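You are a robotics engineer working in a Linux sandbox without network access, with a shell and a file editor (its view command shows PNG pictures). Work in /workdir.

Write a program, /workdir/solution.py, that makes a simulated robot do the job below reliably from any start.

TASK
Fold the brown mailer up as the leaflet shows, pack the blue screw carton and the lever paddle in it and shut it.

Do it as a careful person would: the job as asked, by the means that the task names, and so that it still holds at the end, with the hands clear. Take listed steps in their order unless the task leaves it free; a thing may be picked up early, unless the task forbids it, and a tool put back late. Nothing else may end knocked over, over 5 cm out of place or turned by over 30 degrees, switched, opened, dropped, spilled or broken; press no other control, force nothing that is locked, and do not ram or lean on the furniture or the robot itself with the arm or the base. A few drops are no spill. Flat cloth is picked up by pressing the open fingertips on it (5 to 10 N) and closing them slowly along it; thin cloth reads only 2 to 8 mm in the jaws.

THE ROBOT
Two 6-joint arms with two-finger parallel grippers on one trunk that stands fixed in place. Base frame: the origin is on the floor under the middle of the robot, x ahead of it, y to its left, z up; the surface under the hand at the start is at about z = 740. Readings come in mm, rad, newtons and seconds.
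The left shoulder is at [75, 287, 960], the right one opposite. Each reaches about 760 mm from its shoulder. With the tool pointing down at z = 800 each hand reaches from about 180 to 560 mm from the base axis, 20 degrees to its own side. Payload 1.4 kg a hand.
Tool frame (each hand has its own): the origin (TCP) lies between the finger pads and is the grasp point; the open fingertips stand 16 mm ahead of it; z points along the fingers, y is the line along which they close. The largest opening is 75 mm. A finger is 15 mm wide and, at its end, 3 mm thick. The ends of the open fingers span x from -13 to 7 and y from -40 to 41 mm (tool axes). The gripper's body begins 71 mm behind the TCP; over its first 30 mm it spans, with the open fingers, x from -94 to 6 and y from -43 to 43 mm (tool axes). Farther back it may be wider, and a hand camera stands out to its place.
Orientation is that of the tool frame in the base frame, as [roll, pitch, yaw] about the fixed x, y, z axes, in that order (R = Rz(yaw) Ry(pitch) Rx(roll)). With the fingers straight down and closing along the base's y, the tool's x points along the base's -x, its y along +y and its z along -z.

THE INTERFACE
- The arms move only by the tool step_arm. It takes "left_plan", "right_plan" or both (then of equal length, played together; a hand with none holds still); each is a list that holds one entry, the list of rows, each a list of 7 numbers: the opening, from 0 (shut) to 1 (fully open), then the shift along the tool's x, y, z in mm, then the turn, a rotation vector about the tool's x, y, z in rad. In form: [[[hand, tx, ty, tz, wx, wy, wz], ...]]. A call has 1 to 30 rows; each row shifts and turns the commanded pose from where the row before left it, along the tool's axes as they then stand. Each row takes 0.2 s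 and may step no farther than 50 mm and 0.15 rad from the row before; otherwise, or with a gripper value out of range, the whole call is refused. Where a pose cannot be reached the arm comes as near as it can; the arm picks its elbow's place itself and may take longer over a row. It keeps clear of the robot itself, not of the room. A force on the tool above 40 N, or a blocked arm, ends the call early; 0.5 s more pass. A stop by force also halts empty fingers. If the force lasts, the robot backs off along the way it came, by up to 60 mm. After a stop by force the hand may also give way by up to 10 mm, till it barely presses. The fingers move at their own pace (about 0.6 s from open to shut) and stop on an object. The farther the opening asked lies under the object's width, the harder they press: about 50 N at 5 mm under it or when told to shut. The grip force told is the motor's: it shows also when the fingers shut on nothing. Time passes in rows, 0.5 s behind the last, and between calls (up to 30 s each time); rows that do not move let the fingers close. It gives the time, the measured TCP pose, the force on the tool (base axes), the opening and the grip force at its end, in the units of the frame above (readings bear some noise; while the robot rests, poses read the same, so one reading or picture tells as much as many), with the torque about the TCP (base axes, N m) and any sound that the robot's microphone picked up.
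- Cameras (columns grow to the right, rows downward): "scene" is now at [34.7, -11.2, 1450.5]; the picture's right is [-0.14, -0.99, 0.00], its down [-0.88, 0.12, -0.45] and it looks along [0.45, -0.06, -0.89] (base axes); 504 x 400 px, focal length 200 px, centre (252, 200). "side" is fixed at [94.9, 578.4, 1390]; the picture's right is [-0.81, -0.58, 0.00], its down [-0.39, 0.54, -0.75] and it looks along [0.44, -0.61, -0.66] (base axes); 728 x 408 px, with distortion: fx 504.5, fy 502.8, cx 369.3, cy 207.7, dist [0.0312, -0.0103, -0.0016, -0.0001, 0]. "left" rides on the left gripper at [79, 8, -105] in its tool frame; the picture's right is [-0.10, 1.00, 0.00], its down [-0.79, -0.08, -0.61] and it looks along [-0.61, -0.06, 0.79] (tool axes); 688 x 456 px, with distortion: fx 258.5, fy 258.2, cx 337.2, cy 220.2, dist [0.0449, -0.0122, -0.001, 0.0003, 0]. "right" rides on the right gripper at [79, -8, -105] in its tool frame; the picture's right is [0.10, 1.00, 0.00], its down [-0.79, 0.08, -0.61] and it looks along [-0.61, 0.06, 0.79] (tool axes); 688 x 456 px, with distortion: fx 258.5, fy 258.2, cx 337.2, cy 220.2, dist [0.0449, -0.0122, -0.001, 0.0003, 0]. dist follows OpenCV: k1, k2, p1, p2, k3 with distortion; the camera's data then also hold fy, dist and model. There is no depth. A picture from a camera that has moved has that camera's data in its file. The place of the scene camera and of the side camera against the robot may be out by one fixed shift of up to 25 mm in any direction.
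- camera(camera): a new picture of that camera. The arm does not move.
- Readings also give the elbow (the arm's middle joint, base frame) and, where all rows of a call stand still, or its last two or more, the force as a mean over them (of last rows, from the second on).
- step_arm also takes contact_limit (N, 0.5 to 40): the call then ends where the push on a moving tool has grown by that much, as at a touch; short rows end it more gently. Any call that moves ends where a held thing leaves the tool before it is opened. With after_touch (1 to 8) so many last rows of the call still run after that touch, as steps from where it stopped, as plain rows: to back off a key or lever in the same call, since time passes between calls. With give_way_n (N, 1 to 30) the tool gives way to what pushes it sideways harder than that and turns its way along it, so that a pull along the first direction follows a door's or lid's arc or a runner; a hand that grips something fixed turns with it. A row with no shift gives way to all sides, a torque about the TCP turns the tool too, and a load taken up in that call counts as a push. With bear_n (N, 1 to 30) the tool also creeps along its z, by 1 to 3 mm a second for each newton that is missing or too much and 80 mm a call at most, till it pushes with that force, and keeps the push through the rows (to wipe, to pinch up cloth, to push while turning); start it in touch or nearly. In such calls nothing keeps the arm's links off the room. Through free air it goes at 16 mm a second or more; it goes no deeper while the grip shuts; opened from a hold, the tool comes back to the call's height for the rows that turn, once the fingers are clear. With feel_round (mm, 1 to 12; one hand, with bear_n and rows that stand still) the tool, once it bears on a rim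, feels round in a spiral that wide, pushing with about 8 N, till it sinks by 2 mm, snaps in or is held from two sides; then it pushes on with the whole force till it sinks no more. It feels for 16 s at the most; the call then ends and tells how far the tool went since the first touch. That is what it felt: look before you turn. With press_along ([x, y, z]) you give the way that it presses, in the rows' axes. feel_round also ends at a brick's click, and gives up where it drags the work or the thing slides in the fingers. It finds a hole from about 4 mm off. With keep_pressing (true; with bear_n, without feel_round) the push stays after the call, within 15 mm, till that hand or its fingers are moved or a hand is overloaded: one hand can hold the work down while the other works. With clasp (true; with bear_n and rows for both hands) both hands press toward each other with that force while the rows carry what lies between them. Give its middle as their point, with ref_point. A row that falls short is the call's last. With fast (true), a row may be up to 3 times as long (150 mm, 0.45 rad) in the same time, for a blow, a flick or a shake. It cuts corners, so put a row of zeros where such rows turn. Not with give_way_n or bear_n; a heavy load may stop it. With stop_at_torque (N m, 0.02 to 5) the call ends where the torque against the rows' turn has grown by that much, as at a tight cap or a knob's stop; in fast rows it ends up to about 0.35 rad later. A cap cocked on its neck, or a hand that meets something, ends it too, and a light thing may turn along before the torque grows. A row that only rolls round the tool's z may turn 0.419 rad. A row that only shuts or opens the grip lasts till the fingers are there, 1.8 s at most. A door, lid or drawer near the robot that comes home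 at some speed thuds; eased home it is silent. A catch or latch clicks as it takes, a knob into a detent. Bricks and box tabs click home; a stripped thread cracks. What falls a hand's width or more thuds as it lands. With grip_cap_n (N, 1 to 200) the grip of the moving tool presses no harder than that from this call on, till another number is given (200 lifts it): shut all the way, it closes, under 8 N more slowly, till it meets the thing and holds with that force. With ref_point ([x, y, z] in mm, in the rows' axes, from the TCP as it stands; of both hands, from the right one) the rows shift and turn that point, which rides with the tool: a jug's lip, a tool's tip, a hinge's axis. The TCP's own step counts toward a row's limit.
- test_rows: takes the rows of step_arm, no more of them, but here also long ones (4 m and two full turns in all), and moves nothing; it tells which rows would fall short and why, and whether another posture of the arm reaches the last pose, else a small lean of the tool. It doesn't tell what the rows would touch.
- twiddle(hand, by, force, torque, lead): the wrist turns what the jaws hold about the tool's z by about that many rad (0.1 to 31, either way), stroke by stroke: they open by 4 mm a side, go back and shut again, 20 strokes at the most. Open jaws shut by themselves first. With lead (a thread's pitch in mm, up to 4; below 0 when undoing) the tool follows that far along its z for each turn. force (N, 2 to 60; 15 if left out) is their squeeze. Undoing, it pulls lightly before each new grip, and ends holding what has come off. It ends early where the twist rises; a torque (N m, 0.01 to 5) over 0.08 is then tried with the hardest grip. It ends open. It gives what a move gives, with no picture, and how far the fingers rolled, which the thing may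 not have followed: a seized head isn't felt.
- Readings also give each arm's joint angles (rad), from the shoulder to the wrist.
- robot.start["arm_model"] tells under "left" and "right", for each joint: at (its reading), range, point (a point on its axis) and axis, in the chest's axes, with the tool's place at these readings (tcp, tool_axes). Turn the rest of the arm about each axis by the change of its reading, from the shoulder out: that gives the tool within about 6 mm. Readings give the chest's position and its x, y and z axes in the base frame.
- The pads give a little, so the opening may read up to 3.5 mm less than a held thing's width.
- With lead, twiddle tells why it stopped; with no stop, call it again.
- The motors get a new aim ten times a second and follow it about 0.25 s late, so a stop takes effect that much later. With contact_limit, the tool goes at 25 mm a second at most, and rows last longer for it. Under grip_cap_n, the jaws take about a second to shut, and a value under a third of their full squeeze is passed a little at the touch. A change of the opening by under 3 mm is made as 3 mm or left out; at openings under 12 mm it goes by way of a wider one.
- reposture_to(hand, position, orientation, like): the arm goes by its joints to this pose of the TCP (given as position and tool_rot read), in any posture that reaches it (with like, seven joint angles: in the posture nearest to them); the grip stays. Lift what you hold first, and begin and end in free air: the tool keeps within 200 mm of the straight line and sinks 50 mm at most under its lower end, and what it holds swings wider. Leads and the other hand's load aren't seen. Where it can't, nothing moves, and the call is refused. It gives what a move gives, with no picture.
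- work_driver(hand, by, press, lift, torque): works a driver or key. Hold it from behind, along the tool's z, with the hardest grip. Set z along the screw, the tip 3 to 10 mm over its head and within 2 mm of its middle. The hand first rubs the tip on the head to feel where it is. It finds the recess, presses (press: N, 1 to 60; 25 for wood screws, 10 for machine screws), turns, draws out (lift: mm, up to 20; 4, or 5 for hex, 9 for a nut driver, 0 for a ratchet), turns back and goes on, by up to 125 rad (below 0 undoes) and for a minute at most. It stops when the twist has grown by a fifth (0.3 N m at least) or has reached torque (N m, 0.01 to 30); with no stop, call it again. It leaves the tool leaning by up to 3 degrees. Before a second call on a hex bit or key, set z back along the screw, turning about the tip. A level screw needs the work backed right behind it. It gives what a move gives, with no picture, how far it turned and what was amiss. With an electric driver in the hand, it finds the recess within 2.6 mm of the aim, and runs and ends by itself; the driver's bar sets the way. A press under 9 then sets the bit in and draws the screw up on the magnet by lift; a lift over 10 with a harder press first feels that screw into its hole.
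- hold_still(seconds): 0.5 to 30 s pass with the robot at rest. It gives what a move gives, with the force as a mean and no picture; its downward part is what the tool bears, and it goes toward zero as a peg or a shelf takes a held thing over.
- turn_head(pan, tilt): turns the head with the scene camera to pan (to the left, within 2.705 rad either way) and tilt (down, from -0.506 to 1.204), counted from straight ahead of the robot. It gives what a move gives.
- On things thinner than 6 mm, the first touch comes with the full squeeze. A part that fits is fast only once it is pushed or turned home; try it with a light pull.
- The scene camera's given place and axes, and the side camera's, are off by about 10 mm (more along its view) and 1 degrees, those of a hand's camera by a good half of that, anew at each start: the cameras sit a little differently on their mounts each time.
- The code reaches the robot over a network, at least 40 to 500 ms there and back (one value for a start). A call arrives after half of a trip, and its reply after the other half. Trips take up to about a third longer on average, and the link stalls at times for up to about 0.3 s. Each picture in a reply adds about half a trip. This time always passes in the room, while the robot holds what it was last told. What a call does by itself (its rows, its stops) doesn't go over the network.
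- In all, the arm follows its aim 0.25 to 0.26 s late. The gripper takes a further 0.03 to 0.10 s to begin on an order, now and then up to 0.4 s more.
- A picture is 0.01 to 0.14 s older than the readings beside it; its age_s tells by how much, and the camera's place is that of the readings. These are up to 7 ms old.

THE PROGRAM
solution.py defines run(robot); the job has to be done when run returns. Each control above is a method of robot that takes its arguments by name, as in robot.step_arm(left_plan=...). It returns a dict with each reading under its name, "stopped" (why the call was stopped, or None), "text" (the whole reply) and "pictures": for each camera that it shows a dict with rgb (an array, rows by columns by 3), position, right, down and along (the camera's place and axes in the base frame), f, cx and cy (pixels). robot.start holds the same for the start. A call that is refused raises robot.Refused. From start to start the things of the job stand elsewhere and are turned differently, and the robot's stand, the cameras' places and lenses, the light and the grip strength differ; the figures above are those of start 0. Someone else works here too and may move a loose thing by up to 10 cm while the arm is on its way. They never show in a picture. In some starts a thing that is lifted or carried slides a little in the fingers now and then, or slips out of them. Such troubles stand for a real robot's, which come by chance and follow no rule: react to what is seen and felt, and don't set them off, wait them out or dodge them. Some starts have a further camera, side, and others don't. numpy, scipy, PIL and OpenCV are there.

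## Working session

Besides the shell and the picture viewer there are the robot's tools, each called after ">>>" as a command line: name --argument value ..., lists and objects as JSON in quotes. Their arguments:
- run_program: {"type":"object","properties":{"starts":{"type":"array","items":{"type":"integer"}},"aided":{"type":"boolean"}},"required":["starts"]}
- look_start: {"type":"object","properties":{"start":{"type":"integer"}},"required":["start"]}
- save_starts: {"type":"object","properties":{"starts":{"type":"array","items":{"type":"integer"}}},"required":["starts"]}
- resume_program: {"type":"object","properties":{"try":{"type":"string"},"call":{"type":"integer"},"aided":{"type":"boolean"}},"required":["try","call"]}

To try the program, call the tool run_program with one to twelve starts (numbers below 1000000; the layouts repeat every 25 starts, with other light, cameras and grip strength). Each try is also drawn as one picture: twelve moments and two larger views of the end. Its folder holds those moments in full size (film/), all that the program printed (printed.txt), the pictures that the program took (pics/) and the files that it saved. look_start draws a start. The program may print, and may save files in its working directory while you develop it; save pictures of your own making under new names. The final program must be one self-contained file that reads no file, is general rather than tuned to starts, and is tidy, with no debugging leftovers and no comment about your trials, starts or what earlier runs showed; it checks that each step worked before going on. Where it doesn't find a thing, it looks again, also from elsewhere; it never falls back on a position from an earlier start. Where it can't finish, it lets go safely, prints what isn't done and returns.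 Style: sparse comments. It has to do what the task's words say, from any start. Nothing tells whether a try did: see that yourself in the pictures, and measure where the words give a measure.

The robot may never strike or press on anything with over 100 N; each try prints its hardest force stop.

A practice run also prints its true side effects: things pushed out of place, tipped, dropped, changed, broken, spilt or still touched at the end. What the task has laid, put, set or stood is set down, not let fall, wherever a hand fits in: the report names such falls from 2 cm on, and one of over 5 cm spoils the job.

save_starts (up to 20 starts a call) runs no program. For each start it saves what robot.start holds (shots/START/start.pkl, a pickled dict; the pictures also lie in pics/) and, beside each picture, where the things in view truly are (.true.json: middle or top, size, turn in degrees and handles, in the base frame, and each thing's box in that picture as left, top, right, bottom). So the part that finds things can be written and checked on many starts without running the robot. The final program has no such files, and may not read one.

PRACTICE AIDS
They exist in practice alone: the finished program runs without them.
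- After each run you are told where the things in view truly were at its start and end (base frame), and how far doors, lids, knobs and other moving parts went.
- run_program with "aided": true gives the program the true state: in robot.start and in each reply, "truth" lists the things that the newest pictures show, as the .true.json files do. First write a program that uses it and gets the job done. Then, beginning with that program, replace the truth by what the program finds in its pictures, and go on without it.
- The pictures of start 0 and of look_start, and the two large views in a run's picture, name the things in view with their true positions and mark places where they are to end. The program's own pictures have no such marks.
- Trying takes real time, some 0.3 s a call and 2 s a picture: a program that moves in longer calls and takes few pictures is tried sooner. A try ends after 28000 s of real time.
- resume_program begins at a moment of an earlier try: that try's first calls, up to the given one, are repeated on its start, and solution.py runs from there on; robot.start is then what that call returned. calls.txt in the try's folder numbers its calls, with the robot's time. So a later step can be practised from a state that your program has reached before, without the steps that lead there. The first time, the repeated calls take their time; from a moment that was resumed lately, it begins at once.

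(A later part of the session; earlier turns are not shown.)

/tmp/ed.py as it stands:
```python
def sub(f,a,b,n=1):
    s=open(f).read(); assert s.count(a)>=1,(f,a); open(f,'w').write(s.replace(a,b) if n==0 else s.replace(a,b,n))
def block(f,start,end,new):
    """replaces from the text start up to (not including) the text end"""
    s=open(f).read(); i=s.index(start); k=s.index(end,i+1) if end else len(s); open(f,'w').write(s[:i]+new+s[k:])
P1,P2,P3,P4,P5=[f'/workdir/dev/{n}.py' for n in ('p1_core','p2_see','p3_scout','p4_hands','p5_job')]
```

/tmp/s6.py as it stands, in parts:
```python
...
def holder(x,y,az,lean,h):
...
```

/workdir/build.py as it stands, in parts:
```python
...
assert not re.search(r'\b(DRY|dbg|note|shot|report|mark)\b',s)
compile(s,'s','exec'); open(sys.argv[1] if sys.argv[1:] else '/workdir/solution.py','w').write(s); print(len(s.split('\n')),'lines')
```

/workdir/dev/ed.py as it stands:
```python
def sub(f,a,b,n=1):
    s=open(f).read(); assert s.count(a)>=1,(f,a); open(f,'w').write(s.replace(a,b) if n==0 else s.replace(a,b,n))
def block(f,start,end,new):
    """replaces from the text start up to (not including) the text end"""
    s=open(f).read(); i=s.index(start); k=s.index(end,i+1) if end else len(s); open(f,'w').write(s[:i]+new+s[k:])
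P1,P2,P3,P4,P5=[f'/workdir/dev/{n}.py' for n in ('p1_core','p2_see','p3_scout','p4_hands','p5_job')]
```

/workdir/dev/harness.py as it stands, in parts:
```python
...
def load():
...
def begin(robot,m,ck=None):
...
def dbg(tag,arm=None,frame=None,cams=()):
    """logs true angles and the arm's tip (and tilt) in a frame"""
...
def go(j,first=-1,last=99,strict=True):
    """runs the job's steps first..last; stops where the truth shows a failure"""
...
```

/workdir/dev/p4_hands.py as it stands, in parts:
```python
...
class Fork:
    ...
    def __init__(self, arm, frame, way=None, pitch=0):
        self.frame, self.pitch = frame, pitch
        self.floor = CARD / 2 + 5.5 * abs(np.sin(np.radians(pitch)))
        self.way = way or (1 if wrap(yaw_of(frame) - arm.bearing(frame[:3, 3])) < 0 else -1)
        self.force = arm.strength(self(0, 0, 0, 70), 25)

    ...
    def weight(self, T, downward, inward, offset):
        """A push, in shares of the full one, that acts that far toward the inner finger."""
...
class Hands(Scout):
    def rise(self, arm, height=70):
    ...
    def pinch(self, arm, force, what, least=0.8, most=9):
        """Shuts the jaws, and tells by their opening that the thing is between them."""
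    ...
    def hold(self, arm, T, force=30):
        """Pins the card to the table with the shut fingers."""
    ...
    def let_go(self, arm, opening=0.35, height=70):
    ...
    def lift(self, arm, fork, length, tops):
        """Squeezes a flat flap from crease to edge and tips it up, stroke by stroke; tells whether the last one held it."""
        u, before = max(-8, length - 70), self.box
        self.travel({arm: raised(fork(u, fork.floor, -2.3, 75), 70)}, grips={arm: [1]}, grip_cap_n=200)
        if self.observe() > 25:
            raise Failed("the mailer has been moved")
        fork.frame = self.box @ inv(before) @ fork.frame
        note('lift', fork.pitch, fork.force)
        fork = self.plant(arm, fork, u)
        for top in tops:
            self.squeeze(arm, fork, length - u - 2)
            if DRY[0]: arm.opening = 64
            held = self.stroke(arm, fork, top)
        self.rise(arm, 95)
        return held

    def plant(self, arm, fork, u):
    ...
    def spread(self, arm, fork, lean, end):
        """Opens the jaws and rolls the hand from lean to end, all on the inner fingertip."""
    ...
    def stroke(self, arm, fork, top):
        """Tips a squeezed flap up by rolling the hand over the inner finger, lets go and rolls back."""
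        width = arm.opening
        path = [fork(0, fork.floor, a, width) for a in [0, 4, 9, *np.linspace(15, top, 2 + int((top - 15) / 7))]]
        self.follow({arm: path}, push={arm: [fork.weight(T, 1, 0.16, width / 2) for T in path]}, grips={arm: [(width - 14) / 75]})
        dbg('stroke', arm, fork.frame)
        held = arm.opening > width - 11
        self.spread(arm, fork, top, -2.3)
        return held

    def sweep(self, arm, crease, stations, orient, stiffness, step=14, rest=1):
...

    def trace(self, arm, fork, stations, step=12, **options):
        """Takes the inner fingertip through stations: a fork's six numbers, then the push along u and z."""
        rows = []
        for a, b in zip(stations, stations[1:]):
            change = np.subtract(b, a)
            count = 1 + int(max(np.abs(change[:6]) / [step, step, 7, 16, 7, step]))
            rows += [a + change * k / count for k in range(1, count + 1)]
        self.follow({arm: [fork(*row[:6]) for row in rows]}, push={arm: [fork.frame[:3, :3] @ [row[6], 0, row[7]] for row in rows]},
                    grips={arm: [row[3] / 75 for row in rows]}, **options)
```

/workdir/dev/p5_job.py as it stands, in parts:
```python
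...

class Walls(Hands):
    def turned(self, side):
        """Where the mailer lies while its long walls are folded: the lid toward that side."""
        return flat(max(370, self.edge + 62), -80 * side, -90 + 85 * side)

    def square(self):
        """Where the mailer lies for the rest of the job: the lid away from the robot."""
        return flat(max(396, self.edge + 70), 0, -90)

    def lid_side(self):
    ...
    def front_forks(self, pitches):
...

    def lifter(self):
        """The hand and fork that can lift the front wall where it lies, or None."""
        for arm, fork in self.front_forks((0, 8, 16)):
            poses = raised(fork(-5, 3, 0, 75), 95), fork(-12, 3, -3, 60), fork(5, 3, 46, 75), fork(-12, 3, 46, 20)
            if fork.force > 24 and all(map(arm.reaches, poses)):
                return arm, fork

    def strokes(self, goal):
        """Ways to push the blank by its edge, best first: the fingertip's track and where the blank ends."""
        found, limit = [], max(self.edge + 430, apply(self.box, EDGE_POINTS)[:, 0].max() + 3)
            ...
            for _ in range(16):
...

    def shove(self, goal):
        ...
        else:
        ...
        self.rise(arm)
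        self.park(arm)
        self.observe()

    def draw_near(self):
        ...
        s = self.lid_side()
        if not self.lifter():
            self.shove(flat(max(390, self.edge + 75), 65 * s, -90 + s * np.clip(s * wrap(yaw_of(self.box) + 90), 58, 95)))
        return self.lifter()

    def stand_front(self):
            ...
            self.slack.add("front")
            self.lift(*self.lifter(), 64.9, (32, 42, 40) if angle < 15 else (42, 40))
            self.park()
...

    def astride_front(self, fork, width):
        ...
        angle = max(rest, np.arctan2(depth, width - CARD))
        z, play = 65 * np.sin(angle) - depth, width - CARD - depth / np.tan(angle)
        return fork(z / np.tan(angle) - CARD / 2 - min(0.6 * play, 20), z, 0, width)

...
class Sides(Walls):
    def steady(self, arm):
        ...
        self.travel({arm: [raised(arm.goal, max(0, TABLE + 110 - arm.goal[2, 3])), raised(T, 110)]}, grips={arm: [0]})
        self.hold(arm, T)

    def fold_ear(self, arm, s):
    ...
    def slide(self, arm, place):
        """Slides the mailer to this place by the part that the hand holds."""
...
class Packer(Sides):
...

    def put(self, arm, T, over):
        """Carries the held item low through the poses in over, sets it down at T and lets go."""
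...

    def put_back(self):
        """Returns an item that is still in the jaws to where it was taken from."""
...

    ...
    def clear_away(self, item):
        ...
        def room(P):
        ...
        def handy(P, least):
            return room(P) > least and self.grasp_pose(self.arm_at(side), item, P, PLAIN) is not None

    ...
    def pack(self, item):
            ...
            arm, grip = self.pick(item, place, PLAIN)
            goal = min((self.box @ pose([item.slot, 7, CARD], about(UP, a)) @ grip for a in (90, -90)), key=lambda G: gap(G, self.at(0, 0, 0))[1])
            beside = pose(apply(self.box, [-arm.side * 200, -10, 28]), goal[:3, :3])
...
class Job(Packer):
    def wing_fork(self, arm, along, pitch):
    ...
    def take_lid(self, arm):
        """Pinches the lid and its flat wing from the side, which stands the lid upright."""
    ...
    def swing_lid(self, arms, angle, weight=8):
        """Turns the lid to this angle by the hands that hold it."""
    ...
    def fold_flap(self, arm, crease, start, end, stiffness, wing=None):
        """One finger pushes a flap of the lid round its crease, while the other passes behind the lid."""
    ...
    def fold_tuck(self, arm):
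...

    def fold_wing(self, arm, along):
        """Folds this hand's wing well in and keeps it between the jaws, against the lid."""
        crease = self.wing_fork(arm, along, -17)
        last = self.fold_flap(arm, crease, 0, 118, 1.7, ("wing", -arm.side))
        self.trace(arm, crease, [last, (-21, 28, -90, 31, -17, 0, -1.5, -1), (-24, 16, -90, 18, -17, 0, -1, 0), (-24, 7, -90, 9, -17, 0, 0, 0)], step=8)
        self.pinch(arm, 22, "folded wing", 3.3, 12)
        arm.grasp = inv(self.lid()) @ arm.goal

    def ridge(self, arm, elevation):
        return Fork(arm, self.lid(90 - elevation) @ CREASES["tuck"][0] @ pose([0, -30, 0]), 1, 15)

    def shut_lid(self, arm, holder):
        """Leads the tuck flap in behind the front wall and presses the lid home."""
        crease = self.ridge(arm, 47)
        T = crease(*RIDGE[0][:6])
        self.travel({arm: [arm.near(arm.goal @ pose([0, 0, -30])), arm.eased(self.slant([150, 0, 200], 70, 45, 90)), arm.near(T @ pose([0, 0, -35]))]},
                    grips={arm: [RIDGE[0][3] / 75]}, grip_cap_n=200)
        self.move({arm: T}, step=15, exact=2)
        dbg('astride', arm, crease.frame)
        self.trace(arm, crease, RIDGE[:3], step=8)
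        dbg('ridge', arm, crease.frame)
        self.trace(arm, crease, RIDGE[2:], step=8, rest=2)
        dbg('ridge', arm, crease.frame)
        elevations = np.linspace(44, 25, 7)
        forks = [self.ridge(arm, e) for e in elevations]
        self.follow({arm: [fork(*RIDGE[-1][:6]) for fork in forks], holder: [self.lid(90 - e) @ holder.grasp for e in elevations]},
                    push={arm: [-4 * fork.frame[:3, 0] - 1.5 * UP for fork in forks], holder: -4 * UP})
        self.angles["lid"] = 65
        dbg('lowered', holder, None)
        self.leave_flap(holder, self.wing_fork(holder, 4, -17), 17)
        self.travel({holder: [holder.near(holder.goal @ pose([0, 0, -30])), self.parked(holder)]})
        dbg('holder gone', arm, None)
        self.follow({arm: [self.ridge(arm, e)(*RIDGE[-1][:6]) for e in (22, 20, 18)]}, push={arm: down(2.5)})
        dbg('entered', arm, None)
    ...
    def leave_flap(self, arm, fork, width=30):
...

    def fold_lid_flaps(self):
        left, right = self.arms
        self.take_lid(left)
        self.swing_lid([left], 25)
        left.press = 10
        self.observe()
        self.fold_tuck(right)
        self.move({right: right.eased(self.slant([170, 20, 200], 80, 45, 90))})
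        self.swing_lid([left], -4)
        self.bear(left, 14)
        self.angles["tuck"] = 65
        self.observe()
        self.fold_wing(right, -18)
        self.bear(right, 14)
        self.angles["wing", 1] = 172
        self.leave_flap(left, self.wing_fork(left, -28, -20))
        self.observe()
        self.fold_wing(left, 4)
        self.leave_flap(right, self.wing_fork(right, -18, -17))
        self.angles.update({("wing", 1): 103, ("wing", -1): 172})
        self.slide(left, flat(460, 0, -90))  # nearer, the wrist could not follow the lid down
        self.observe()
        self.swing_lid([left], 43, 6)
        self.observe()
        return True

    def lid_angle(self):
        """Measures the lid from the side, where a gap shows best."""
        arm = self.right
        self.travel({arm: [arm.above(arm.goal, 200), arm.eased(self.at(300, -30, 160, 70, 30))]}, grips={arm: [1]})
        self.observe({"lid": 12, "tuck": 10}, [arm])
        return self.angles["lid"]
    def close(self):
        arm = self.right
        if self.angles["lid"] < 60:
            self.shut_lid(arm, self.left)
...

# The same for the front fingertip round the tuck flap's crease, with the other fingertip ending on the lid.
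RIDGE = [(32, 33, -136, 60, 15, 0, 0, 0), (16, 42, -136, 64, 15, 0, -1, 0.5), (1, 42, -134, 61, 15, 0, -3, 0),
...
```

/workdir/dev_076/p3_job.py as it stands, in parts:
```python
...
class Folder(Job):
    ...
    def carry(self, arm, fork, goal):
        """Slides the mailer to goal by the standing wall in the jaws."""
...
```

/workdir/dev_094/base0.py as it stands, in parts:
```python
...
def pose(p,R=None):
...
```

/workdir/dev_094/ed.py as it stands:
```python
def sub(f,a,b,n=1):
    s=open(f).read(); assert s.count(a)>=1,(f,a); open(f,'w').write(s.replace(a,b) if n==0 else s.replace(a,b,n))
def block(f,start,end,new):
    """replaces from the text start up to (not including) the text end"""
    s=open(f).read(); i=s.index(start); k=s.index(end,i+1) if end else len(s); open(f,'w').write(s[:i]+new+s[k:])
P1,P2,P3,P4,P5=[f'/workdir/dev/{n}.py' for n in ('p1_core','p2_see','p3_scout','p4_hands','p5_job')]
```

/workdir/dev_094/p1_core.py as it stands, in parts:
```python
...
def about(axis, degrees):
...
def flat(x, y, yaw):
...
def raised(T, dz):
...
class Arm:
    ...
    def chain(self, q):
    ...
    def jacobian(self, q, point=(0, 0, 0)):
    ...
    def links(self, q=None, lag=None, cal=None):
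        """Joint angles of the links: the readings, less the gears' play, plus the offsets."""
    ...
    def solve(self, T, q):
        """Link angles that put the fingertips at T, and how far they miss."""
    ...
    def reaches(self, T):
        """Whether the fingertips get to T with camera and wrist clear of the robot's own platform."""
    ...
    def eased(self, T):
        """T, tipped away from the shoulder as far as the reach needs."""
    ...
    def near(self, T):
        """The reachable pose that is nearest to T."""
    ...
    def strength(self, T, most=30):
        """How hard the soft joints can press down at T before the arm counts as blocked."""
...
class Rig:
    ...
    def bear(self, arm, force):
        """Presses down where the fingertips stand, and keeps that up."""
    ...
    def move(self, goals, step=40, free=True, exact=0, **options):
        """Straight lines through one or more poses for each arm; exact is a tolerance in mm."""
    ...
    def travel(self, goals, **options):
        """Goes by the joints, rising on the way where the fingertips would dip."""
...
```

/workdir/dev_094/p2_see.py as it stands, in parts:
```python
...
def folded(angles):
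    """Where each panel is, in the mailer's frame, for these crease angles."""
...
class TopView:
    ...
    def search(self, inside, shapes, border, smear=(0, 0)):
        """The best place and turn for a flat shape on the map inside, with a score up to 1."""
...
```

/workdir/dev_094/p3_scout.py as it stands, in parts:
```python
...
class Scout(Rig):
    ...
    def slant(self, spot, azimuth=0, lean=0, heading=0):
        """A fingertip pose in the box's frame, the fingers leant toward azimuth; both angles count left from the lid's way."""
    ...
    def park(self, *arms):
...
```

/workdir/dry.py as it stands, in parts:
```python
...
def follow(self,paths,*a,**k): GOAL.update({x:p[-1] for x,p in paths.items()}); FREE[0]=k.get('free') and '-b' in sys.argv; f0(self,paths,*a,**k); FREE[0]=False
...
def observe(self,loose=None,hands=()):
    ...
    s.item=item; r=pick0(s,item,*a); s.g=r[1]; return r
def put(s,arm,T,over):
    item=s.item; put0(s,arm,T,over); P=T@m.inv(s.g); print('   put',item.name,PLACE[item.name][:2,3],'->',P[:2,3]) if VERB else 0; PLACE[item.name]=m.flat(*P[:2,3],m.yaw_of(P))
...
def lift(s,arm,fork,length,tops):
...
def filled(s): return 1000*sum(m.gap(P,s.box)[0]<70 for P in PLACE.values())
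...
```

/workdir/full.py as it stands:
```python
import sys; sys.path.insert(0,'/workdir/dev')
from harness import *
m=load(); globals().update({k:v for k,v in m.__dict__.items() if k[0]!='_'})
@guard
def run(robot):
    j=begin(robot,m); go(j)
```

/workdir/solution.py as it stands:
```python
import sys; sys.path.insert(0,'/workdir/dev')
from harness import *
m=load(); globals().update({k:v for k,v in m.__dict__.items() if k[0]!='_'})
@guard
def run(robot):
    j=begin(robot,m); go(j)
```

```bash
cd /workdir; python b.py 6; python b.py 95_7 14-15 150 | sed -n '/pinched folded wing.*Lwing/,$p' | head -24
```

```text
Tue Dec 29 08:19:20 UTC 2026
095_start10 
  FAILED move the screw carton aside the jaws missed the screw carton
 [0.0@118 x2] [0.4@181 x3] 
  ~~~~~~~~^^^^^^^
  File "/workdir/dev/p5_job.py", line 739, in ensure
  raise Failed(f"could not {what}")
  prog.Failed: could not lift the front wall

095_start3 [0.4@135 x2] [2@181 46] [3@203 46] [4@230 28] [5@273 81 -22] [6@312 91 81] [7@342 88 78] [8@414 89 82 68 84] [9@486 89 83 66 88] [10@611 89 90 90] [11@702 89 90 90 88] 
  FAILED pack the screw carton the screw carton is no longer where it was
 
  FAILED pack the screw carton the screw carton is no longer where it was
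 
  FAILED pack the screw carton the screw carton is no longer where it was
 
  FAILED pack the screw carton the screw carton is no longer where it was
 
  ~~~~~~~~^^^^^^^
  File "/workdir/dev/p5_job.py", line 739, in ensure
  raise Failed(f"could not {what}")
  prog.Failed: could not pack the screw carton

095_start11 [2@144 44] [3@168 46] [4@192 29] [5@235 83 -24] [6@275 91 83] [7@305 88 81] [8@376 91 85 74 83] [9@449 86 82 66 86] [10@568 84 95 90] [11@654 90 90 90 83] [12@683] [13@716] [14@818 172 103 69 42] 
  FAILED shut the lid the left hand cannot reach [447.  48. 834.]
 
  FAILED shut the lid the right hand cannot reach [443. -69. 879.]
 
  FAILED shut the lid the right hand cannot reach [478. -17. 878.]
 
  FAILED shut the lid the right hand cannot reach [477. -17. 878.]
 
  ~~~~~~~~^^^^^^^
  File "/workdir/dev/p5_job.py", line 739, in ensure
  raise Failed(f"could not {what}")
  prog.Failed: could not shut the lid

095_start7 [2@158 27] 
  FAILED turn the mailer sideways the jaws missed the front wall
 [3@203 48 x2] [4@234 29] [5@280 83 -25] [6@324 92 83] [7@356 86 80] [8@428 91 83 73 84] [9@500 88 83 65 81] [10@619 90 90 90] [11@715 86 93 90 89] [12@746] [13@780] [14@891 172 103 65 42] 
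  FAILED shut the lid the left hand cannot reach [445.  46. 834.]
 [15@970 22 70 103 103 x2]
095_start12 [2@203 42 F1] [3@227 47] [4@254 29] [5@300 82 -21] [6@342 92 82] [7@372 89 79] [8@441 89 83 68 87] [9@511 87 84 62 89] [10@626 90 89 90] [11@720 91 88 90 90] [12@756] [13@790] [14@894 172 103 68 42] 
  FAILED shut the lid the left hand cannot reach [447.  45. 837.]
 
  FAILED shut the lid the right hand cannot reach [431. -60. 879.]
 
  FAILED shut the lid the right hand cannot reach [395. -54. 853.]
 
  FAILED shut the lid the right hand cannot reach [370. -46. 823.]
 
  FAILED shut the lid the right hand cannot reach [358. -49. 797.]
 
  ~~~~~~~~^^^^^^^
  File "/workdir/dev/p5_job.py", line 739, in ensure
  raise Failed(f"could not {what}")
  prog.Failed: could not shut the lid

095_start8 [2@188 46] [3@217 46] [4@249 23] [5@296 82 -22] [6@340 92 82] [7@371 87 79] [8@450 91 83 69 80] [9@528 92 81 63 86] [10@683 90 90 90] 
  FAILED roll the left side the jaws missed the side wall
 [11@845 88 91 90 87 x2] [12@879] [13@916] [14@1035 172 103 66 44] [15@1081 92 88 103 103]
#434 pinched folded wing | box 0 -2 0 | Lwing=172 tuck flap=66 | tip -60 61 137 off -2 2 1 F -1 16 -2 o6 g24
#436 left | box 3 1 2 | Rwing=104 | tip 52 -9 5 off 4 -1 1 F 8 0 -14 o30 g0
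#437 slid | box 8 -3 2 |  | tip -54 56 138 off 4 -3 2 F -5 16 -4 o5 g21
#438 obs err [0.4 0.9] -0.3 moved [ 8.5 -2.5] 2.1 share 92  | 
#439 swung | box 3 -1 2 | lid=42 | tip -57 2 114 off 1 -6 -1 F 4 -1 -16 o5 g20
#440 obs err [ 0.5 -0.2] -0.3 moved [ 3.1 -1.2] 2.0 share 90  | 
END 14@891 172 103 65 42
== shut the lid call 440 t 890.7
#442 astride | box 1 1 0 |  | tip 10 0 11 off -1 0 -1 F -4 3 1 o60 g0
#443 ridge | box 1 1 0 | tuck flap=93 | tip -24 1 18 off -3 1 -2 F 0 -8 15 o60 g1
#444 ridge | box 2 4 3 | lid=45 tuck flap=115 | tip -29 -2 11 off 4 -2 -4 F 4 -5 11 o38 g1
FAILED shut the lid the left hand cannot reach [445.  46. 834.]
  [ 446 STOP row 1 (right hand): HELD; the comma forces before [3.1, -0.6, -5.6] [6.8, 4.3, 3.6] after [0.3, 0.2, 0.0] [0.4, -1.3, 0.6] ]
#451 obs err [0.4 0.6] 0.0 moved [ 3.3 22.7] 0.4 share 95 lid:25/23 tuck flap:66/70 | Lwing=103 lid=23 tuck flap=70
== shut the lid call 451 t 917.7
#455 astride | box -24 23 6 | lid=38 tuck flap=84 | tip 9 1 11 off -1 1 -1 F -19 18 -36 o60 g0
#456 ridge | box -27 53 16 | lid=43 tuck flap=93 | tip -26 0 7 off -5 0 -13 F -7 0 2 o60 g0
#457 ridge | box -27 58 18 | lid=37 tuck flap=99 | tip -42 -2 8 off -10 -2 -7 F 10 -8 13 o38 g0
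#458 lowered | box -27 59 18 | tuck flap=70 | tip -65 -20 59 off -7 -12 -34 F 1 -4 -6 o35 g0
#460 left | box -46 52 9 |  | tip 52 3 40 off -1 -0 1 F 7 -9 -12 o17 g0
#461 holder gone | box -46 52 9 | lid=22 | tip 32 -11 87 off 2 9 2 F 8 -12 3 o38 g0
#462 entered | box -46 52 9 |  | tip 34 -30 66 off 4 -9 -10 F -1 0 -6 o38 g0
#463 on finger [ 39. -37.  60.] [ 34. -15.  77.] | box -46 52 9 |  | tip 39 -60 54 off 5 -22 -16 F -8 16 -1 o47 g0
#464 on finger [ 32. -27.  67.] [ 34. -15.  77.] | box -46 52 9 |  | tip 32 -62 65 off -2 -12 -9 F 3 -5 3 o70 g0
```

```bash
cd /workdir; python b.py 95_3 12-12 170 | head -24; python b.py 95_10 0.3-2 170 | grep -v "^ " | head -32
```

```text
== pack the screw carton call 367 t 701.7
filled 0
filled 0
#378 pinched screw carton | box -2 -0 -0 |  | tip -275 178 8 off 0 2 2 F 1 4 -5 o47 g10
  [ 385 the left wrist leant on something, up to 4 N :  ]
#385 set | box 88 -115 22 | back=91 Lwing=-6 lid=-36 tuck flap=53 | tip -14 27 37 off 13 20 25 F 1 -2 -14 o47 g10
  [ 386 the left wrist leant on something, up to 4 N :  ]
#389 obs err [1.  1.2] 0.6 moved [  87.1 -115.9] 18.6 share 91  | lid=-23 tuck flap=28
filled 0
== pack the screw carton call 390 t 736.8
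filled 0
filled 0
FAILED pack the screw carton the screw carton is no longer where it was
#411 obs err [1. 1.] -0.1 moved [2.2 0.1] -0.7 share 91 lid:-19/-22 tuck flap:27/28 | 
== pack the screw carton call 411 t 769.4
filled 0
filled 0
FAILED pack the screw carton the screw carton is no longer where it was
#432 obs err [1.9 1.1] 0.5 moved [0.9 0.1] -0.5 share 91 lid:-20/-22 tuck flap:27/28 | 
== pack the screw carton call 432 t 802.1
filled 0
filled 0
FAILED pack the screw carton the screw carton is no longer where it was
#453 obs err [1.8 1. ] 0.4 moved [-0.  -0.1] -0.0 share 92 lid:-20/-22 tuck flap:27/28 | 
== move the mailer within reach call 74 t 119.7
shove left [ 108. -121.    0.] [556.6 100.3 740. ] [391.8  52.  740. ] [ 0.3 -0.1 -0.9] -> [465.  -92.7] -104.9
#76 obs err [ 0. -0.] 0.0 moved [0.1 0. ] 0.0 share 96  | 
#79 shoved | box -4 29 7 |  | tip 183 -0 3 off -10 -15 6 F 15 8 -3 o0 g8
#82 obs err [-0.   0.3] 0.1 moved [-57.2 -11.7] -22.0 share 93  | 
== move the mailer within reach call 82 t 138.2
shove left [ 108. -121.    0.] [517.9  76.7 740. ] [360.3   8.4 740. ] [ 0.3 -0.1 -0.9] -> [ 450.9 -126.1] -97.8
#84 obs err [-0.   0.3] 0.1 moved [ 0.  -0.1] -0.0 share 95  | 
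#90 shoved | box 2 30 9 |  | tip 181 -5 3 off -12 -19 6 F 15 7 -3 o0 g8
#93 obs err [-0.1 -0.4] -0.4 moved [-51.2 -14.7] -20.6 share 93  | 
== move the mailer within reach call 93 t 160.9
shove right [-144.   86.    0.] [ 601.8 -269.3  740. ] [ 519.2 -141.1  740. ] [ 0.5  0.  -0.9] -> [405.7 -17.6] -106.6
#95 obs err [-0.1 -0.3] -0.4 moved [-0.  0.] -0.0 share 92  | 
#98 shoved | box 127 -26 10 |  | tip -25 5 1 off -1 -8 4 F 14 11 -3 o0 g36
#101 obs err [0.1 0.6] -0.1 moved [-2.6 17.7] -1.5 share 86  | 
END 0.4@181
== move the screw carton aside call 101 t 180.7
END 0.6@183
== move the lever paddle aside call 103 t 182.7
END 0.8@184
== move the mailer within reach call 105 t 184.1
END 1.0@184
== lift the front wall call 105 t 184.1
#107 obs err [-0.1  1.4] -0.3 moved [-0.1  0.8] -0.2 share 36  | 
squeeze -2.5 68.8
#114 stroke | box 0 2 0 |  | tip 23 -1 18 off -6 -1 -3 F 4 -2 -21 o55 g0
squeeze -2.5 67.9
#118 stroke | box 0 5 0 |  | tip 14 1 19 off -11 1 -6 F 2 -2 -23 o54 g0
squeeze -2.5 64.5
#122 stroke | box 0 10 -1 |  | tip 13 0 18 off -12 0 -5 F 4 -2 -23 o50 g0
#126 obs err [-0.1  0.8] 0.6 moved [ 0.7 10.1] -0.1 share 85 front:-0/0 | 
== lift the front wall call 126 t 228.5
```

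View /workdir/runs/095_start3/film.png

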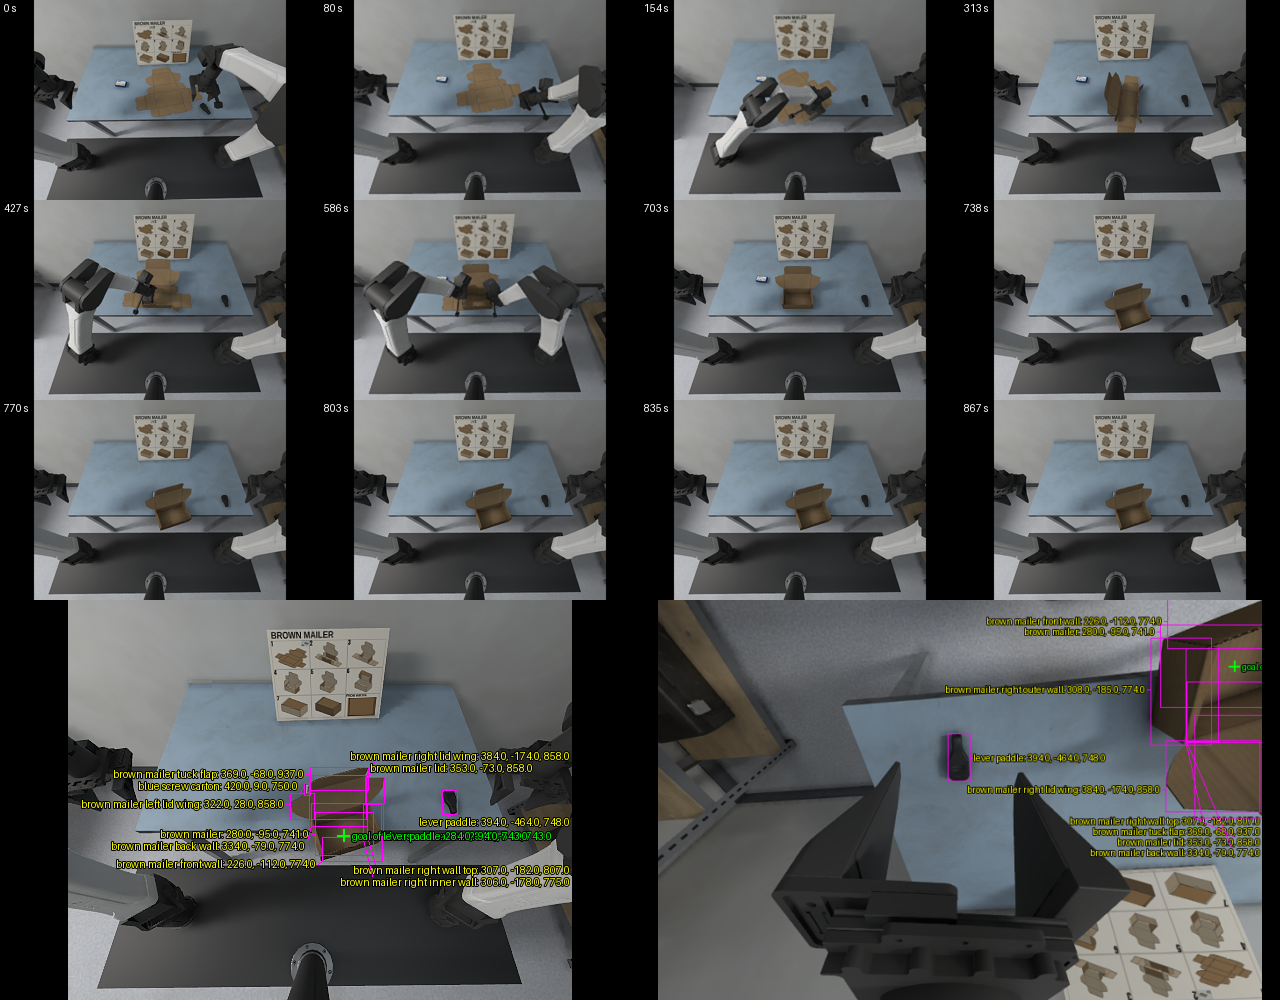

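```bash
cd /workdir; grep -E "^lift |stroke|^squeeze" runs/095_start10/log.txt | head -22 | cut -c1-120; grep -E "^lift |stroke" runs/094_start10/log.txt | head -4 | cut -c1-120;  for s in 7 3 12; do grep -E "^lift |stroke" runs/095_start$s/log.txt | head -4 | cut -c1-120; done; python b.py 95_7 3-3 150 | head -12; grep -n "" runs/095_start10/calls.txt | sed -n '107,114p' | cut -c1-200
```

```text
lift 8 24.3
squeeze -2.5 68.8
#114 stroke | box 0 2 0 |  | tip 23 -1 18 off -6 -1 -3 F 4 -2 -21 o55 g0
squeeze -2.5 67.9
#118 stroke | box 0 5 0 |  | tip 14 1 19 off -11 1 -6 F 2 -2 -23 o54 g0
squeeze -2.5 64.5
#122 stroke | box 0 10 -1 |  | tip 13 0 18 off -12 0 -5 F 4 -2 -23 o50 g0
lift 8 24.2
squeeze -2.5 71.6
#138 stroke | box -1 -1 -1 |  | tip 29 1 23 off -2 1 2 F 9 -5 -22 o57 g0
squeeze -2.5 70.7
#142 stroke | box -2 -7 -1 |  | tip 28 -1 24 off 1 -1 -2 F 2 -5 -17 o56 g0
squeeze -2.5 70.7
#147 stroke | box -1 -4 -1 |  | tip 29 -2 29 off 2 -2 4 F 11 -4 -16 o56 g0
lift 8 24.3
squeeze -2.5 63.2
#163 stroke | box -2 -6 -1 |  | tip 28 -0 19 off 2 -0 -0 F -1 -0 -19 o49 g0
squeeze -2.5 69.8
#167 stroke | box -3 -4 -0 |  | tip 23 0 21 off -2 0 -5 F 4 -3 -19 o54 g0
squeeze -2.5 69.8
#171 stroke | box -4 -5 -0 |  | tip 25 1 22 off -2 1 -2 F 5 -4 -20 o55 g0
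lift 8 24.9
lift 16 25
#99 stroke | box -0 -1 0 | front=37 | tip 25 -4 23 off -5 -4 1 F -14 -11 -28 o67 g8
#102 stroke | box 0 -2 0 | front=61 | tip 23 -4 25 off -2 -4 0 F -14 -8 -28 o61 g6
#105 stroke | box -0 -1 0 | front=119 | tip 4 -3 8 off -19 -3 -14 F -8 -6 -24 o9 g10
lift 0 25
#75 stroke | box 0 1 0 | front=36 | tip 27 1 19 off -2 1 -1 F -9 2 -26 o64 g10
#78 stroke | box 1 3 0 | front=58 | tip 22 2 22 off -2 2 -0 F -20 8 -29 o60 g8
#81 stroke | box 1 2 0 | front=64 | tip 22 2 21 off -1 2 1 F -18 7 -28 o57 g11
lift 8 25
#90 stroke | box -1 0 -0 | front=38 | tip 26 2 21 off -5 2 -0 F -8 10 -28 o70 g10
#93 stroke | box -1 0 -0 | front=65 | tip 20 1 24 off -5 1 -1 F -11 14 -28 o62 g8
#96 stroke | box -1 0 -0 | front=93 | tip 12 1 16 off -8 1 -4 F -9 9 -28 o39 g0
lift 0 25
#95 stroke | box -0 -0 0 | front=38 | tip 26 -1 19 off -4 -1 -1 F -15 -11 -28 o68 g10
#98 stroke | box 0 1 0 | front=61 | tip 22 -1 22 off -3 -1 -2 F -15 -11 -27 o59 g7
#102 stroke | box 1 5 -1 | front=86 | tip 13 -2 15 off -9 -2 -5 F -32 -33 -25 o41 g0
== turn the mailer sideways call 85 t 158.0
bring right 7 7 20 1
#87 astride | box 0 0 -0 |  | tip 37 -1 13 off -2 -1 1 F -0 -1 -8 o75 g0
#89 pinched front wall | box 1 19 -0 | front=30 | tip -28 -59 49 off 0 1 0 F 6 9 -1 o0 g34
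FAILED turn the mailer sideways the jaws missed the front wall
#95 obs err [-0.6 -0.3] -0.3 moved [ 0.8 19. ] -0.5 share 95 front:30/30 | 
== turn the mailer sideways call 95 t 180.5
bring right 6 6 20 1
#97 astride | box 1 0 0 |  | tip 36 -1 10 off -1 -1 -2 F 3 -4 -5 o75 g0
  [ 98 STOP row 11 (right hand): HELD; the comm forces before [6.3, 4.6, 3.3] [1.8, -0.7, 3.3] after [0.2, 0.3, -0.2] [-0.2, -1.3, 1.2] ]
#100 pinched front wall | box 7 8 -1 tilt 2 | back=2 front=86 | tip -21 -51 51 off 7 9 5 F 3 7 -2 o3 g36
#101 brought | box -66 17 19 tilt 3 |  | tip -74 -46 52 off 0 6 0 F 1 -0 -6 o3 g36
107:107 192.0 s camera
108:108 194.1 s step_arm
109:109 195.5 s step_arm
110:110 196.5 s step_arm
111:111 197.4 s step_arm
112:112 198.8 s step_arm
113:113 201.5 s step_arm
114:114 203.1 s step_arm
```

```bash
cd /workdir; cat > /tmp/lf.py <<'E'
import sys,pickle,glob,re; sys.path.insert(0,'/workdir/dev')
import numpy as np, harness
m=harness.load()
for r in sorted(glob.glob('/workdir/runs/09[145]_*')):
    L=open(r+'/log.txt').read(); c=re.search(r'== lift the front wall call (\d+)',L)
    if not c: continue
    j,n=pickle.load(open(f'{r}/ck_{c[1]}.pkl','rb'))
    got=j.lifter()
    if not got: continue
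    arm,f=got; out=[]
    for lean,w in((0,68),(42,62)):
        T=f(0,f.floor,lean,w); q=arm.solve(T,arm.links())[0]; push=f.weight(T,1,0.16,w/2)
        a=q-arm.cal[6:12]/1000+arm.jacobian(q,m.TIP)[1].T@push/1000/m.STIFFNESS
        mg=np.minimum(a-arm.range[:,0],arm.range[:,1]-a); out.append(f'margin {mg.min():.2f}@{mg.argmin()} q5 {q[4]:.2f} lag {m.gap(arm.chain(a)[0],arm.chain(q)[0])[0]:.0f}')
    print(r[14:],arm.name,f.pitch,f.way,round(arm.strength(f(0,0,0,70),99),1),*out,re.findall(r'stroke.*?front=(\d+)',L)[:3])
E
python /tmp/lf.py
```

```text
091_start0 left 8 1 36.3 margin 1.05@3 q5 1.54 lag 56 margin 0.79@3 q5 0.84 lag 101 ['36', '59', '72']
091_start1 left 8 1 41.1 margin 1.03@3 q5 1.52 lag 71 margin 0.64@3 q5 0.89 lag 97 ['36', '60', '73']
091_start2 right 0 -1 78.7 margin 0.82@2 q5 1.56 lag 25 margin 0.69@3 q5 1.14 lag 120 ['37', '60', '108']
091_start4 right 0 -1 40.2 margin 0.87@3 q5 1.57 lag 61 margin 0.68@3 q5 0.87 lag 104 ['37', '61', '105']
094_start10 left 16 -1 25.9 margin 1.14@2 q5 1.64 lag 82 margin 0.76@3 q5 2.32 lag 97 ['37', '61', '119']
094_start11 left 8 1 37.4 margin 1.04@3 q5 1.55 lag 65 margin 0.73@3 q5 0.86 lag 94 ['36', '60', '110']
094_start6 left 0 -1 35.9 margin 0.76@3 q5 1.56 lag 64 margin 1.13@1 q5 2.27 lag 101 ['36', '59', '72']
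094_start7 right 0 1 74.2 margin 0.85@2 q5 1.56 lag 32 margin 0.69@3 q5 1.99 lag 120 ['35', '59', '68']
094_start8 left 8 1 44.5 margin 0.97@2 q5 1.49 lag 49 margin 0.62@3 q5 0.97 lag 103 ['37', '61', '110']
094_start9 right 0 -1 30.5 margin 0.72@3 q5 1.57 lag 79 margin 1.07@2 q5 0.95 lag 123 ['37', '60', '90']
095_start10 right 8 -1 24.3 margin 0.60@3 q5 1.70 lag 97 margin 0.84@2 q5 1.32 lag 186 []
095_start11 left 8 1 37.5 margin 1.04@3 q5 1.54 lag 65 margin 0.73@3 q5 0.86 lag 93 ['36', '59', '90']
095_start12 right 0 -1 51.8 margin 0.99@3 q5 1.55 lag 42 margin 0.59@3 q5 0.94 lag 107 ['38', '61', '86']
095_start3 left 8 1 30.4 margin 0.93@3 q5 1.57 lag 70 margin 0.80@3 q5 0.82 lag 98 ['38', '65', '93']
095_start7 right 0 1 74.3 margin 0.85@2 q5 1.56 lag 31 margin 0.69@3 q5 1.99 lag 119 ['36', '58', '64']
095_start8 left 8 1 45.4 margin 0.95@2 q5 1.49 lag 48 margin 0.63@3 q5 0.97 lag 103 ['37', '60', '92']
```

```bash
cd /workdir/dev; python - <<'E'
from ed import *
sub(P4,'''            held = self.stroke(arm, fork, top)
        self.rise(arm, 95)
        return held
''','''            before, after = arm.opening, self.stroke(arm, fork, top)
            if after < 47:  # the flap stands steep between the jaws
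                break
        self.rise(arm, 95)
        return after > before - 11
''')
sub(P4,'''        held = arm.opening > width - 11
        self.spread(arm, fork, top, -2.3)
        return held
''','''        width = arm.opening
        self.spread(arm, fork, top, -2.3)
        return width
''')
sub(P4,'lets go and rolls back."""','lets go and rolls back; gives its last width."""')
sub(P5,'(32, 42, 40) if angle < 15 else (42, 40))','(32, 42, 40, 38) if angle < 15 else (42, 38))')
sub(P5,'''        z, play = 65 * np.sin(angle) - depth, width - CARD - depth / np.tan(angle)
''','''        z, play = 20 * np.sin(rest) + 45 * np.sin(angle) - depth, width - CARD - depth / np.tan(angle)
''')
block(P5,'''    def lifter(self):''','''    def strokes''','''    def lifters(self):
        """The hands and forks that can lift the front wall where it lies."""
        for arm, fork in self.front_forks((0, 8, 16)):
            poses = raised(fork(-5, 3, 0, 75), 95), fork(-12, 3, -3, 60), fork(5, 3, 46, 75), fork(-12, 3, 46, 20)
            if fork.force > 24 and all(map(arm.reaches, poses)) and arm.strength(fork(0, 3, 42, 62)) > LEAST:
                yield arm, fork

''')
sub(P5,'''        if not self.lifter():
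''','''        if not any(self.lifters()):
''')
sub(P5,'''        return self.lifter()
''','''        return any(self.lifters())
''')
sub(P5,'''            self.lift(*self.lifter(), 64.9,''','''            choices = list(self.lifters())
            self.lifts += 1
            self.lift(*choices[(self.lifts - 1) % len(choices)], 64.9,''')
sub(P5,'''class Walls(Hands):
''','''LEAST = 0


class Walls(Hands):
    lifts = 0

''')
E
cd ..; sed -i 's/got=j.lifter()/got=next(j.lifters(),None)/; s/round(arm.strength(f(0,0,0,70),99),1),\*out/round(arm.strength(f(0,0,0,70),99),1),round(arm.strength(f(0,3,42,62),99),1),[(a.name[0],round(a.strength(g(0,3,42,62),99))) for a,g in j.lifters()][:9]/' /tmp/lf.py; python /tmp/lf.py | cut -c1-170
```

```text
091_start0 left 8 1 36.3 24.7 [('l', 25), ('l', 23), ('l', 25)] ['36', '59', '72']
091_start1 left 8 1 41.1 24.9 [('l', 25), ('l', 25), ('l', 26)] ['36', '60', '73']
091_start2 right 0 -1 78.7 21.4 [('r', 21), ('r', 23), ('r', 23), ('r', 25), ('r', 25), ('r', 24), ('r', 25)] ['37', '60', '108']
091_start4 right 0 -1 40.2 23.5 [('r', 24), ('r', 23), ('r', 25), ('r', 24)] ['37', '61', '105']
094_start10 left 16 -1 25.9 24.1 [('l', 24)] ['37', '61', '119']
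094_start11 left 8 1 37.4 25.2 [('l', 25), ('l', 24), ('l', 26)] ['36', '60', '110']
094_start6 left 0 -1 35.9 22.6 [('l', 23), ('l', 24), ('l', 19), ('l', 21), ('l', 23), ('l', 19), ('l', 20)] ['36', '59', '72']
094_start7 right 0 1 74.2 21.8 [('r', 22), ('r', 24), ('r', 24), ('r', 26), ('r', 26), ('r', 26), ('r', 25)] ['35', '59', '68']
094_start8 left 8 1 44.5 24.0 [('l', 24), ('l', 25), ('l', 26)] ['37', '61', '110']
094_start9 right 0 -1 30.5 18.8 [('r', 19), ('r', 19), ('r', 17), ('r', 17), ('r', 15), ('r', 15)] ['37', '60', '90']
095_start10 right 8 -1 24.3 12.5 [('r', 13), ('l', 25)] []
095_start11 left 8 1 37.5 25.2 [('l', 25), ('l', 24), ('l', 26)] ['36', '59', '90']
095_start12 right 0 -1 51.8 23.2 [('r', 23), ('r', 24), ('r', 25), ('r', 25), ('r', 27)] ['38', '61', '86']
095_start3 left 8 1 30.4 22.6 [('l', 23)] ['38', '65', '93']
095_start7 right 0 1 74.3 21.7 [('r', 22), ('r', 24), ('r', 24), ('r', 26), ('r', 26), ('r', 26), ('r', 25)] ['36', '58', '64']
095_start8 left 8 1 45.4 24.1 [('l', 24), ('l', 25), ('l', 26)] ['37', '60', '92']
```

```bash
cd /workdir/dev; python - <<'E'
from ed import *
sub(P5,'''LEAST = 0


''','')
sub(P5,'> LEAST:','> 18:')
block(P4,'''    def trace(self, arm, fork''','','''    def trace(self, forks, stations, step=12, **options):
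        """Takes the inner fingertips through stations: a fork's six numbers, then the push along u and z."""
        rows = []
        for a, b in zip(stations, stations[1:]):
            change = np.subtract(b, a)
            count = 1 + int(max(np.abs(change[:6]) / [step, step, 7, 16, 7, step]))
            rows += [a + change * k / count for k in range(1, count + 1)]
        self.follow({fork.arm: [fork(*row[:6]) for row in rows] for fork in forks},
                    push={fork.arm: [fork.frame[:3, :3] @ [row[6], 0, row[7]] for row in rows] for fork in forks},
                    grips={fork.arm: [row[3] / 75 for row in rows] for fork in forks}, **options)
''')
sub(P4,'self.frame, self.pitch = frame, pitch','self.arm, self.frame, self.pitch = arm, frame, pitch')
s=open(P5).read()
import re
s=re.sub(r'self\.trace\(arm, (fork|crease), ',r'self.trace([\1], ',s); open(P5,'w').write(s)
# packing
sub(P5,'''            return room(P) > least and self.grasp_pose''','''            return room(P) > least and abs(P[1, 3]) > 300 and self.grasp_pose''')
block(P5,'''    def put(self, arm, T, over):''','''    def put_back''','''    def carry(self, arm, poses):
        if arm.goal[2, 3] < TABLE + 20:
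            self.move({arm: raised(arm.goal, 18)}, step=9, free=False, carrying=True)
        self.travel({arm: poses}, carrying=True)

    def put(self, arm, T, over):
        """Carries the held item low through the poses in over, sets it down at T and lets go."""
        self.carry(arm, over)
        self.move({arm: raised(T, 25)}, step=18, free=False, exact=3, carrying=True)
        self.follow({arm: [raised(T, h) for h in (17, 10, 5, 2, 0)]}, rest=2)
        dbg('set', arm, None)
        self.taken = None
        self.let_go(arm, min(1, (arm.opening + 14) / 75), 95)

''')
block(P5,'''            goal = min((self.box @ pose([item.slot''','''            self.park(arm)
            self.observe()
        return self.filled()''','''            slot = min((pose([item.slot, 7, CARD], about(UP, a)) @ grip for a in (90, -90)),
                       key=lambda G: gap(self.box @ G, self.at(0, 0, 0))[1])

            def beside(distance, height):
                return self.box @ pose([-arm.side * distance, -10, height], slot[:3, :3])

            # The hand turns well away from the standing lid.
            outward = max(0, 330 - arm.side * (arm.goal[1, 3] - self.box[1, 3]))
            self.carry(arm, [arm.near(pose([0, arm.side * outward, 18]) @ arm.goal), beside(320, 28)])
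            self.observe()
            self.put(arm, self.box @ slot, [beside(200, 28), beside(200, 90), raised(self.box @ slot, 85)])
''')
# lid
block(P5,'''    def fold_wing(self, arm, along):''','''    def ridge''','''    def fold_wing(self, arm, along):
        """Folds this hand's wing well in and keeps it between the jaws, against the lid."""
        crease = self.wing_fork(arm, along, -17)
        self.flatten_wings([crease], self.fold_flap(arm, crease, 0, 118, 1.7, ("wing", -arm.side)))

    def flatten_wings(self, forks, *stations):
        self.trace(forks, [*stations, (-21, 28, -90, 31, -17, 0, -1.5, -1), (-24, 16, -90, 18, -17, 0, -1, 0),
                           (-24, 7, -90, 9, -17, 0, 0, 0)], step=8)
        for fork in forks:
            self.pinch(fork.arm, 22, "folded wing", 3.3, 12)
            fork.arm.grasp = inv(self.lid()) @ fork.arm.goal
            self.angles["wing", -fork.arm.side] = 172

    def leave_wing(self, arm, width=30):
        self.leave_flap(arm, self.wing_fork(arm, 0, -17), width)
        self.angles["wing", -arm.side] = WING_REST

    def take_wings(self):
        """Takes the lid again by both folded wings at once, so that the two pushes cancel."""
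        self.angles.update({("wing", 1): WING_REST, ("wing", -1): WING_REST})
        self.observe({"lid": 15, "tuck": 10})
        forks, start = [self.wing_fork(arm, 4, -17) for arm in self.arms], (50, 27, -90, 50, -17, 0, 0, 0)
        self.travel({fork.arm: [fork.arm.near(fork(u, *start[1:6])) for u in (90, 50)] for fork in forks},
                    grips={arm: [50 / 75] for arm in self.arms}, grip_cap_n=200)
        dbg('beside', self.left, forks[0].frame)
        self.flatten_wings(forks, start, (0, 27, -90, 50, -17, 0, -1, 0), (-14, 28, -90, 44, -17, 0, -2.5, -0.5))
        self.bear(self.left, 8)
        self.leave_wing(self.right)
        self.park(self.right)

''')
block(P5,'''        elevations = np.linspace(44, 25, 7)
''','''        forks = [self.ridge''','''        elevations = [e for e in range(44, 24, -3) if holder.reaches(self.lid(90 - e) @ holder.grasp)] or [47]
''')
sub(P5,'''        self.angles["lid"] = 65
        dbg('lowered', holder, None)
        self.leave_flap(holder, self.wing_fork(holder, 4, -17), 17)
''','''        self.angles["lid"] = 90 - elevations[-1]
        dbg(f'lowered {elevations[-1]}', holder, None)
        self.leave_wing(holder, 17)
''')
sub(P5,'for e in (22, 20, 18)]}','for e in range(elevations[-1] - 2, 17, -3)]}')
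block(P5,'''    def fold_lid_flaps(self):''','''    def lid_angle''','''    def fold_lid_flaps(self):
        """Leaves the lid half shut in the left hand, with tuck flap and wings folded."""
        left, right = self.arms
        again = self.angles.get(("wing", -1), 0) > 100
        if again:
            self.take_wings()
        else:
            self.take_lid(left)
        self.swing_lid([left], 25)
        left.press = 10
        self.observe()
        self.fold_tuck(right)
        self.move({right: right.eased(self.slant([170, 20, 200], 80, 45, 90))})
        self.angles["tuck"] = 65
        if not again:
            self.swing_lid([left], -4)
            self.bear(left, 14)
            self.observe()
            self.fold_wing(right, -18)
            self.bear(right, 14)
            self.leave_flap(left, self.wing_fork(left, -28, -20))
            self.observe()
            self.fold_wing(left, 4)
            self.leave_wing(right)
        self.slide(left, flat(475, 0, -93))  # nearer, the wrist could not follow the lid down
        self.observe()
        self.swing_lid([left], 43, 6)
        self.observe()
        return True

''')
block(P5,'''        if self.angles["lid"] < 60:''','''        else:
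            self.hold(arm''','''        if self.angles["lid"] < 72:
            if self.left.opening > 12:
                self.fold_lid_flaps()
            self.shut_lid(arm, self.left)
            self.angles.update({"lid": 88, "tuck": 88})
''')
sub(P5,'''# The same for the front fingertip''','''WING_REST = 103  # degrees that a wing springs back to once it has been folded flat

# The same for the front fingertip''')
E
cd ..; sed -i 's/^def put(s,arm,T,over):/def put(s,arm,T,over):/' dry.py; (python dry.py -q 0 3 10 21 2>&1; ) | cut -c1-150; (python dry.py -q -s > /tmp/drys.txt 2>&1 &) ; python - <<'E'
import re
s=open('/workdir/full.py').read()
open('/workdir/solution.py','w').write(s.replace('j=begin(robot,m); go(j)','j=begin(robot,m,(95,451,7)); go(j,15)'))
E
```

```text
layout 0 edge 242.0 [409.0, -14.0] 30.0
   front lift left 1 8 25 (32, 42, 40, 38)
layout 3 edge 293.0 [449.0, -89.0] 11.0
   shove right [144.  86.   0.] [ 563.6 -227.7  740. ] [544.7 -54.8 740. ] [ 0.5  0.1 -0.9] -> [409.3  44.3] 23.0
   front lift left 1 8 25 (32, 42, 40, 38)
layout 10 edge 293.0 [544.0, -71.0] -134.0
   shove left [ 108. -121.    0.] [560.1 101.1 740. ] [395.3  52.9 740. ] [ 0.3 -0.1 -0.9] -> [468.5 -91.9] -104.9
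   shove right [-144.   86.    0.] [ 599.1 -215.6  740. ] [ 525.8 -144.3  740. ] [ 0.5  0.1 -0.9] -> [393.9 -40.6] -97.3
   shove left [  50.  -124.4    0. ] [362. 103. 740.] [346.4  62.3 740. ] [ 0.  0. -1.] -> [387.9 -65.2] -93.9
   front lift right -1 0 25 (32, 42, 40, 38)
layout 21 edge 335.0 [474.0, -111.0] -8.0
   shove right [200.   55.5   0. ] [ 515.  -318.7  740. ] [ 371.7 -266.8  740. ] [ 0.2 -0.  -1. ] -> [438.5 -70.3] -34.3
   front lift right -1 0 25 (32, 42, 40, 38)
```

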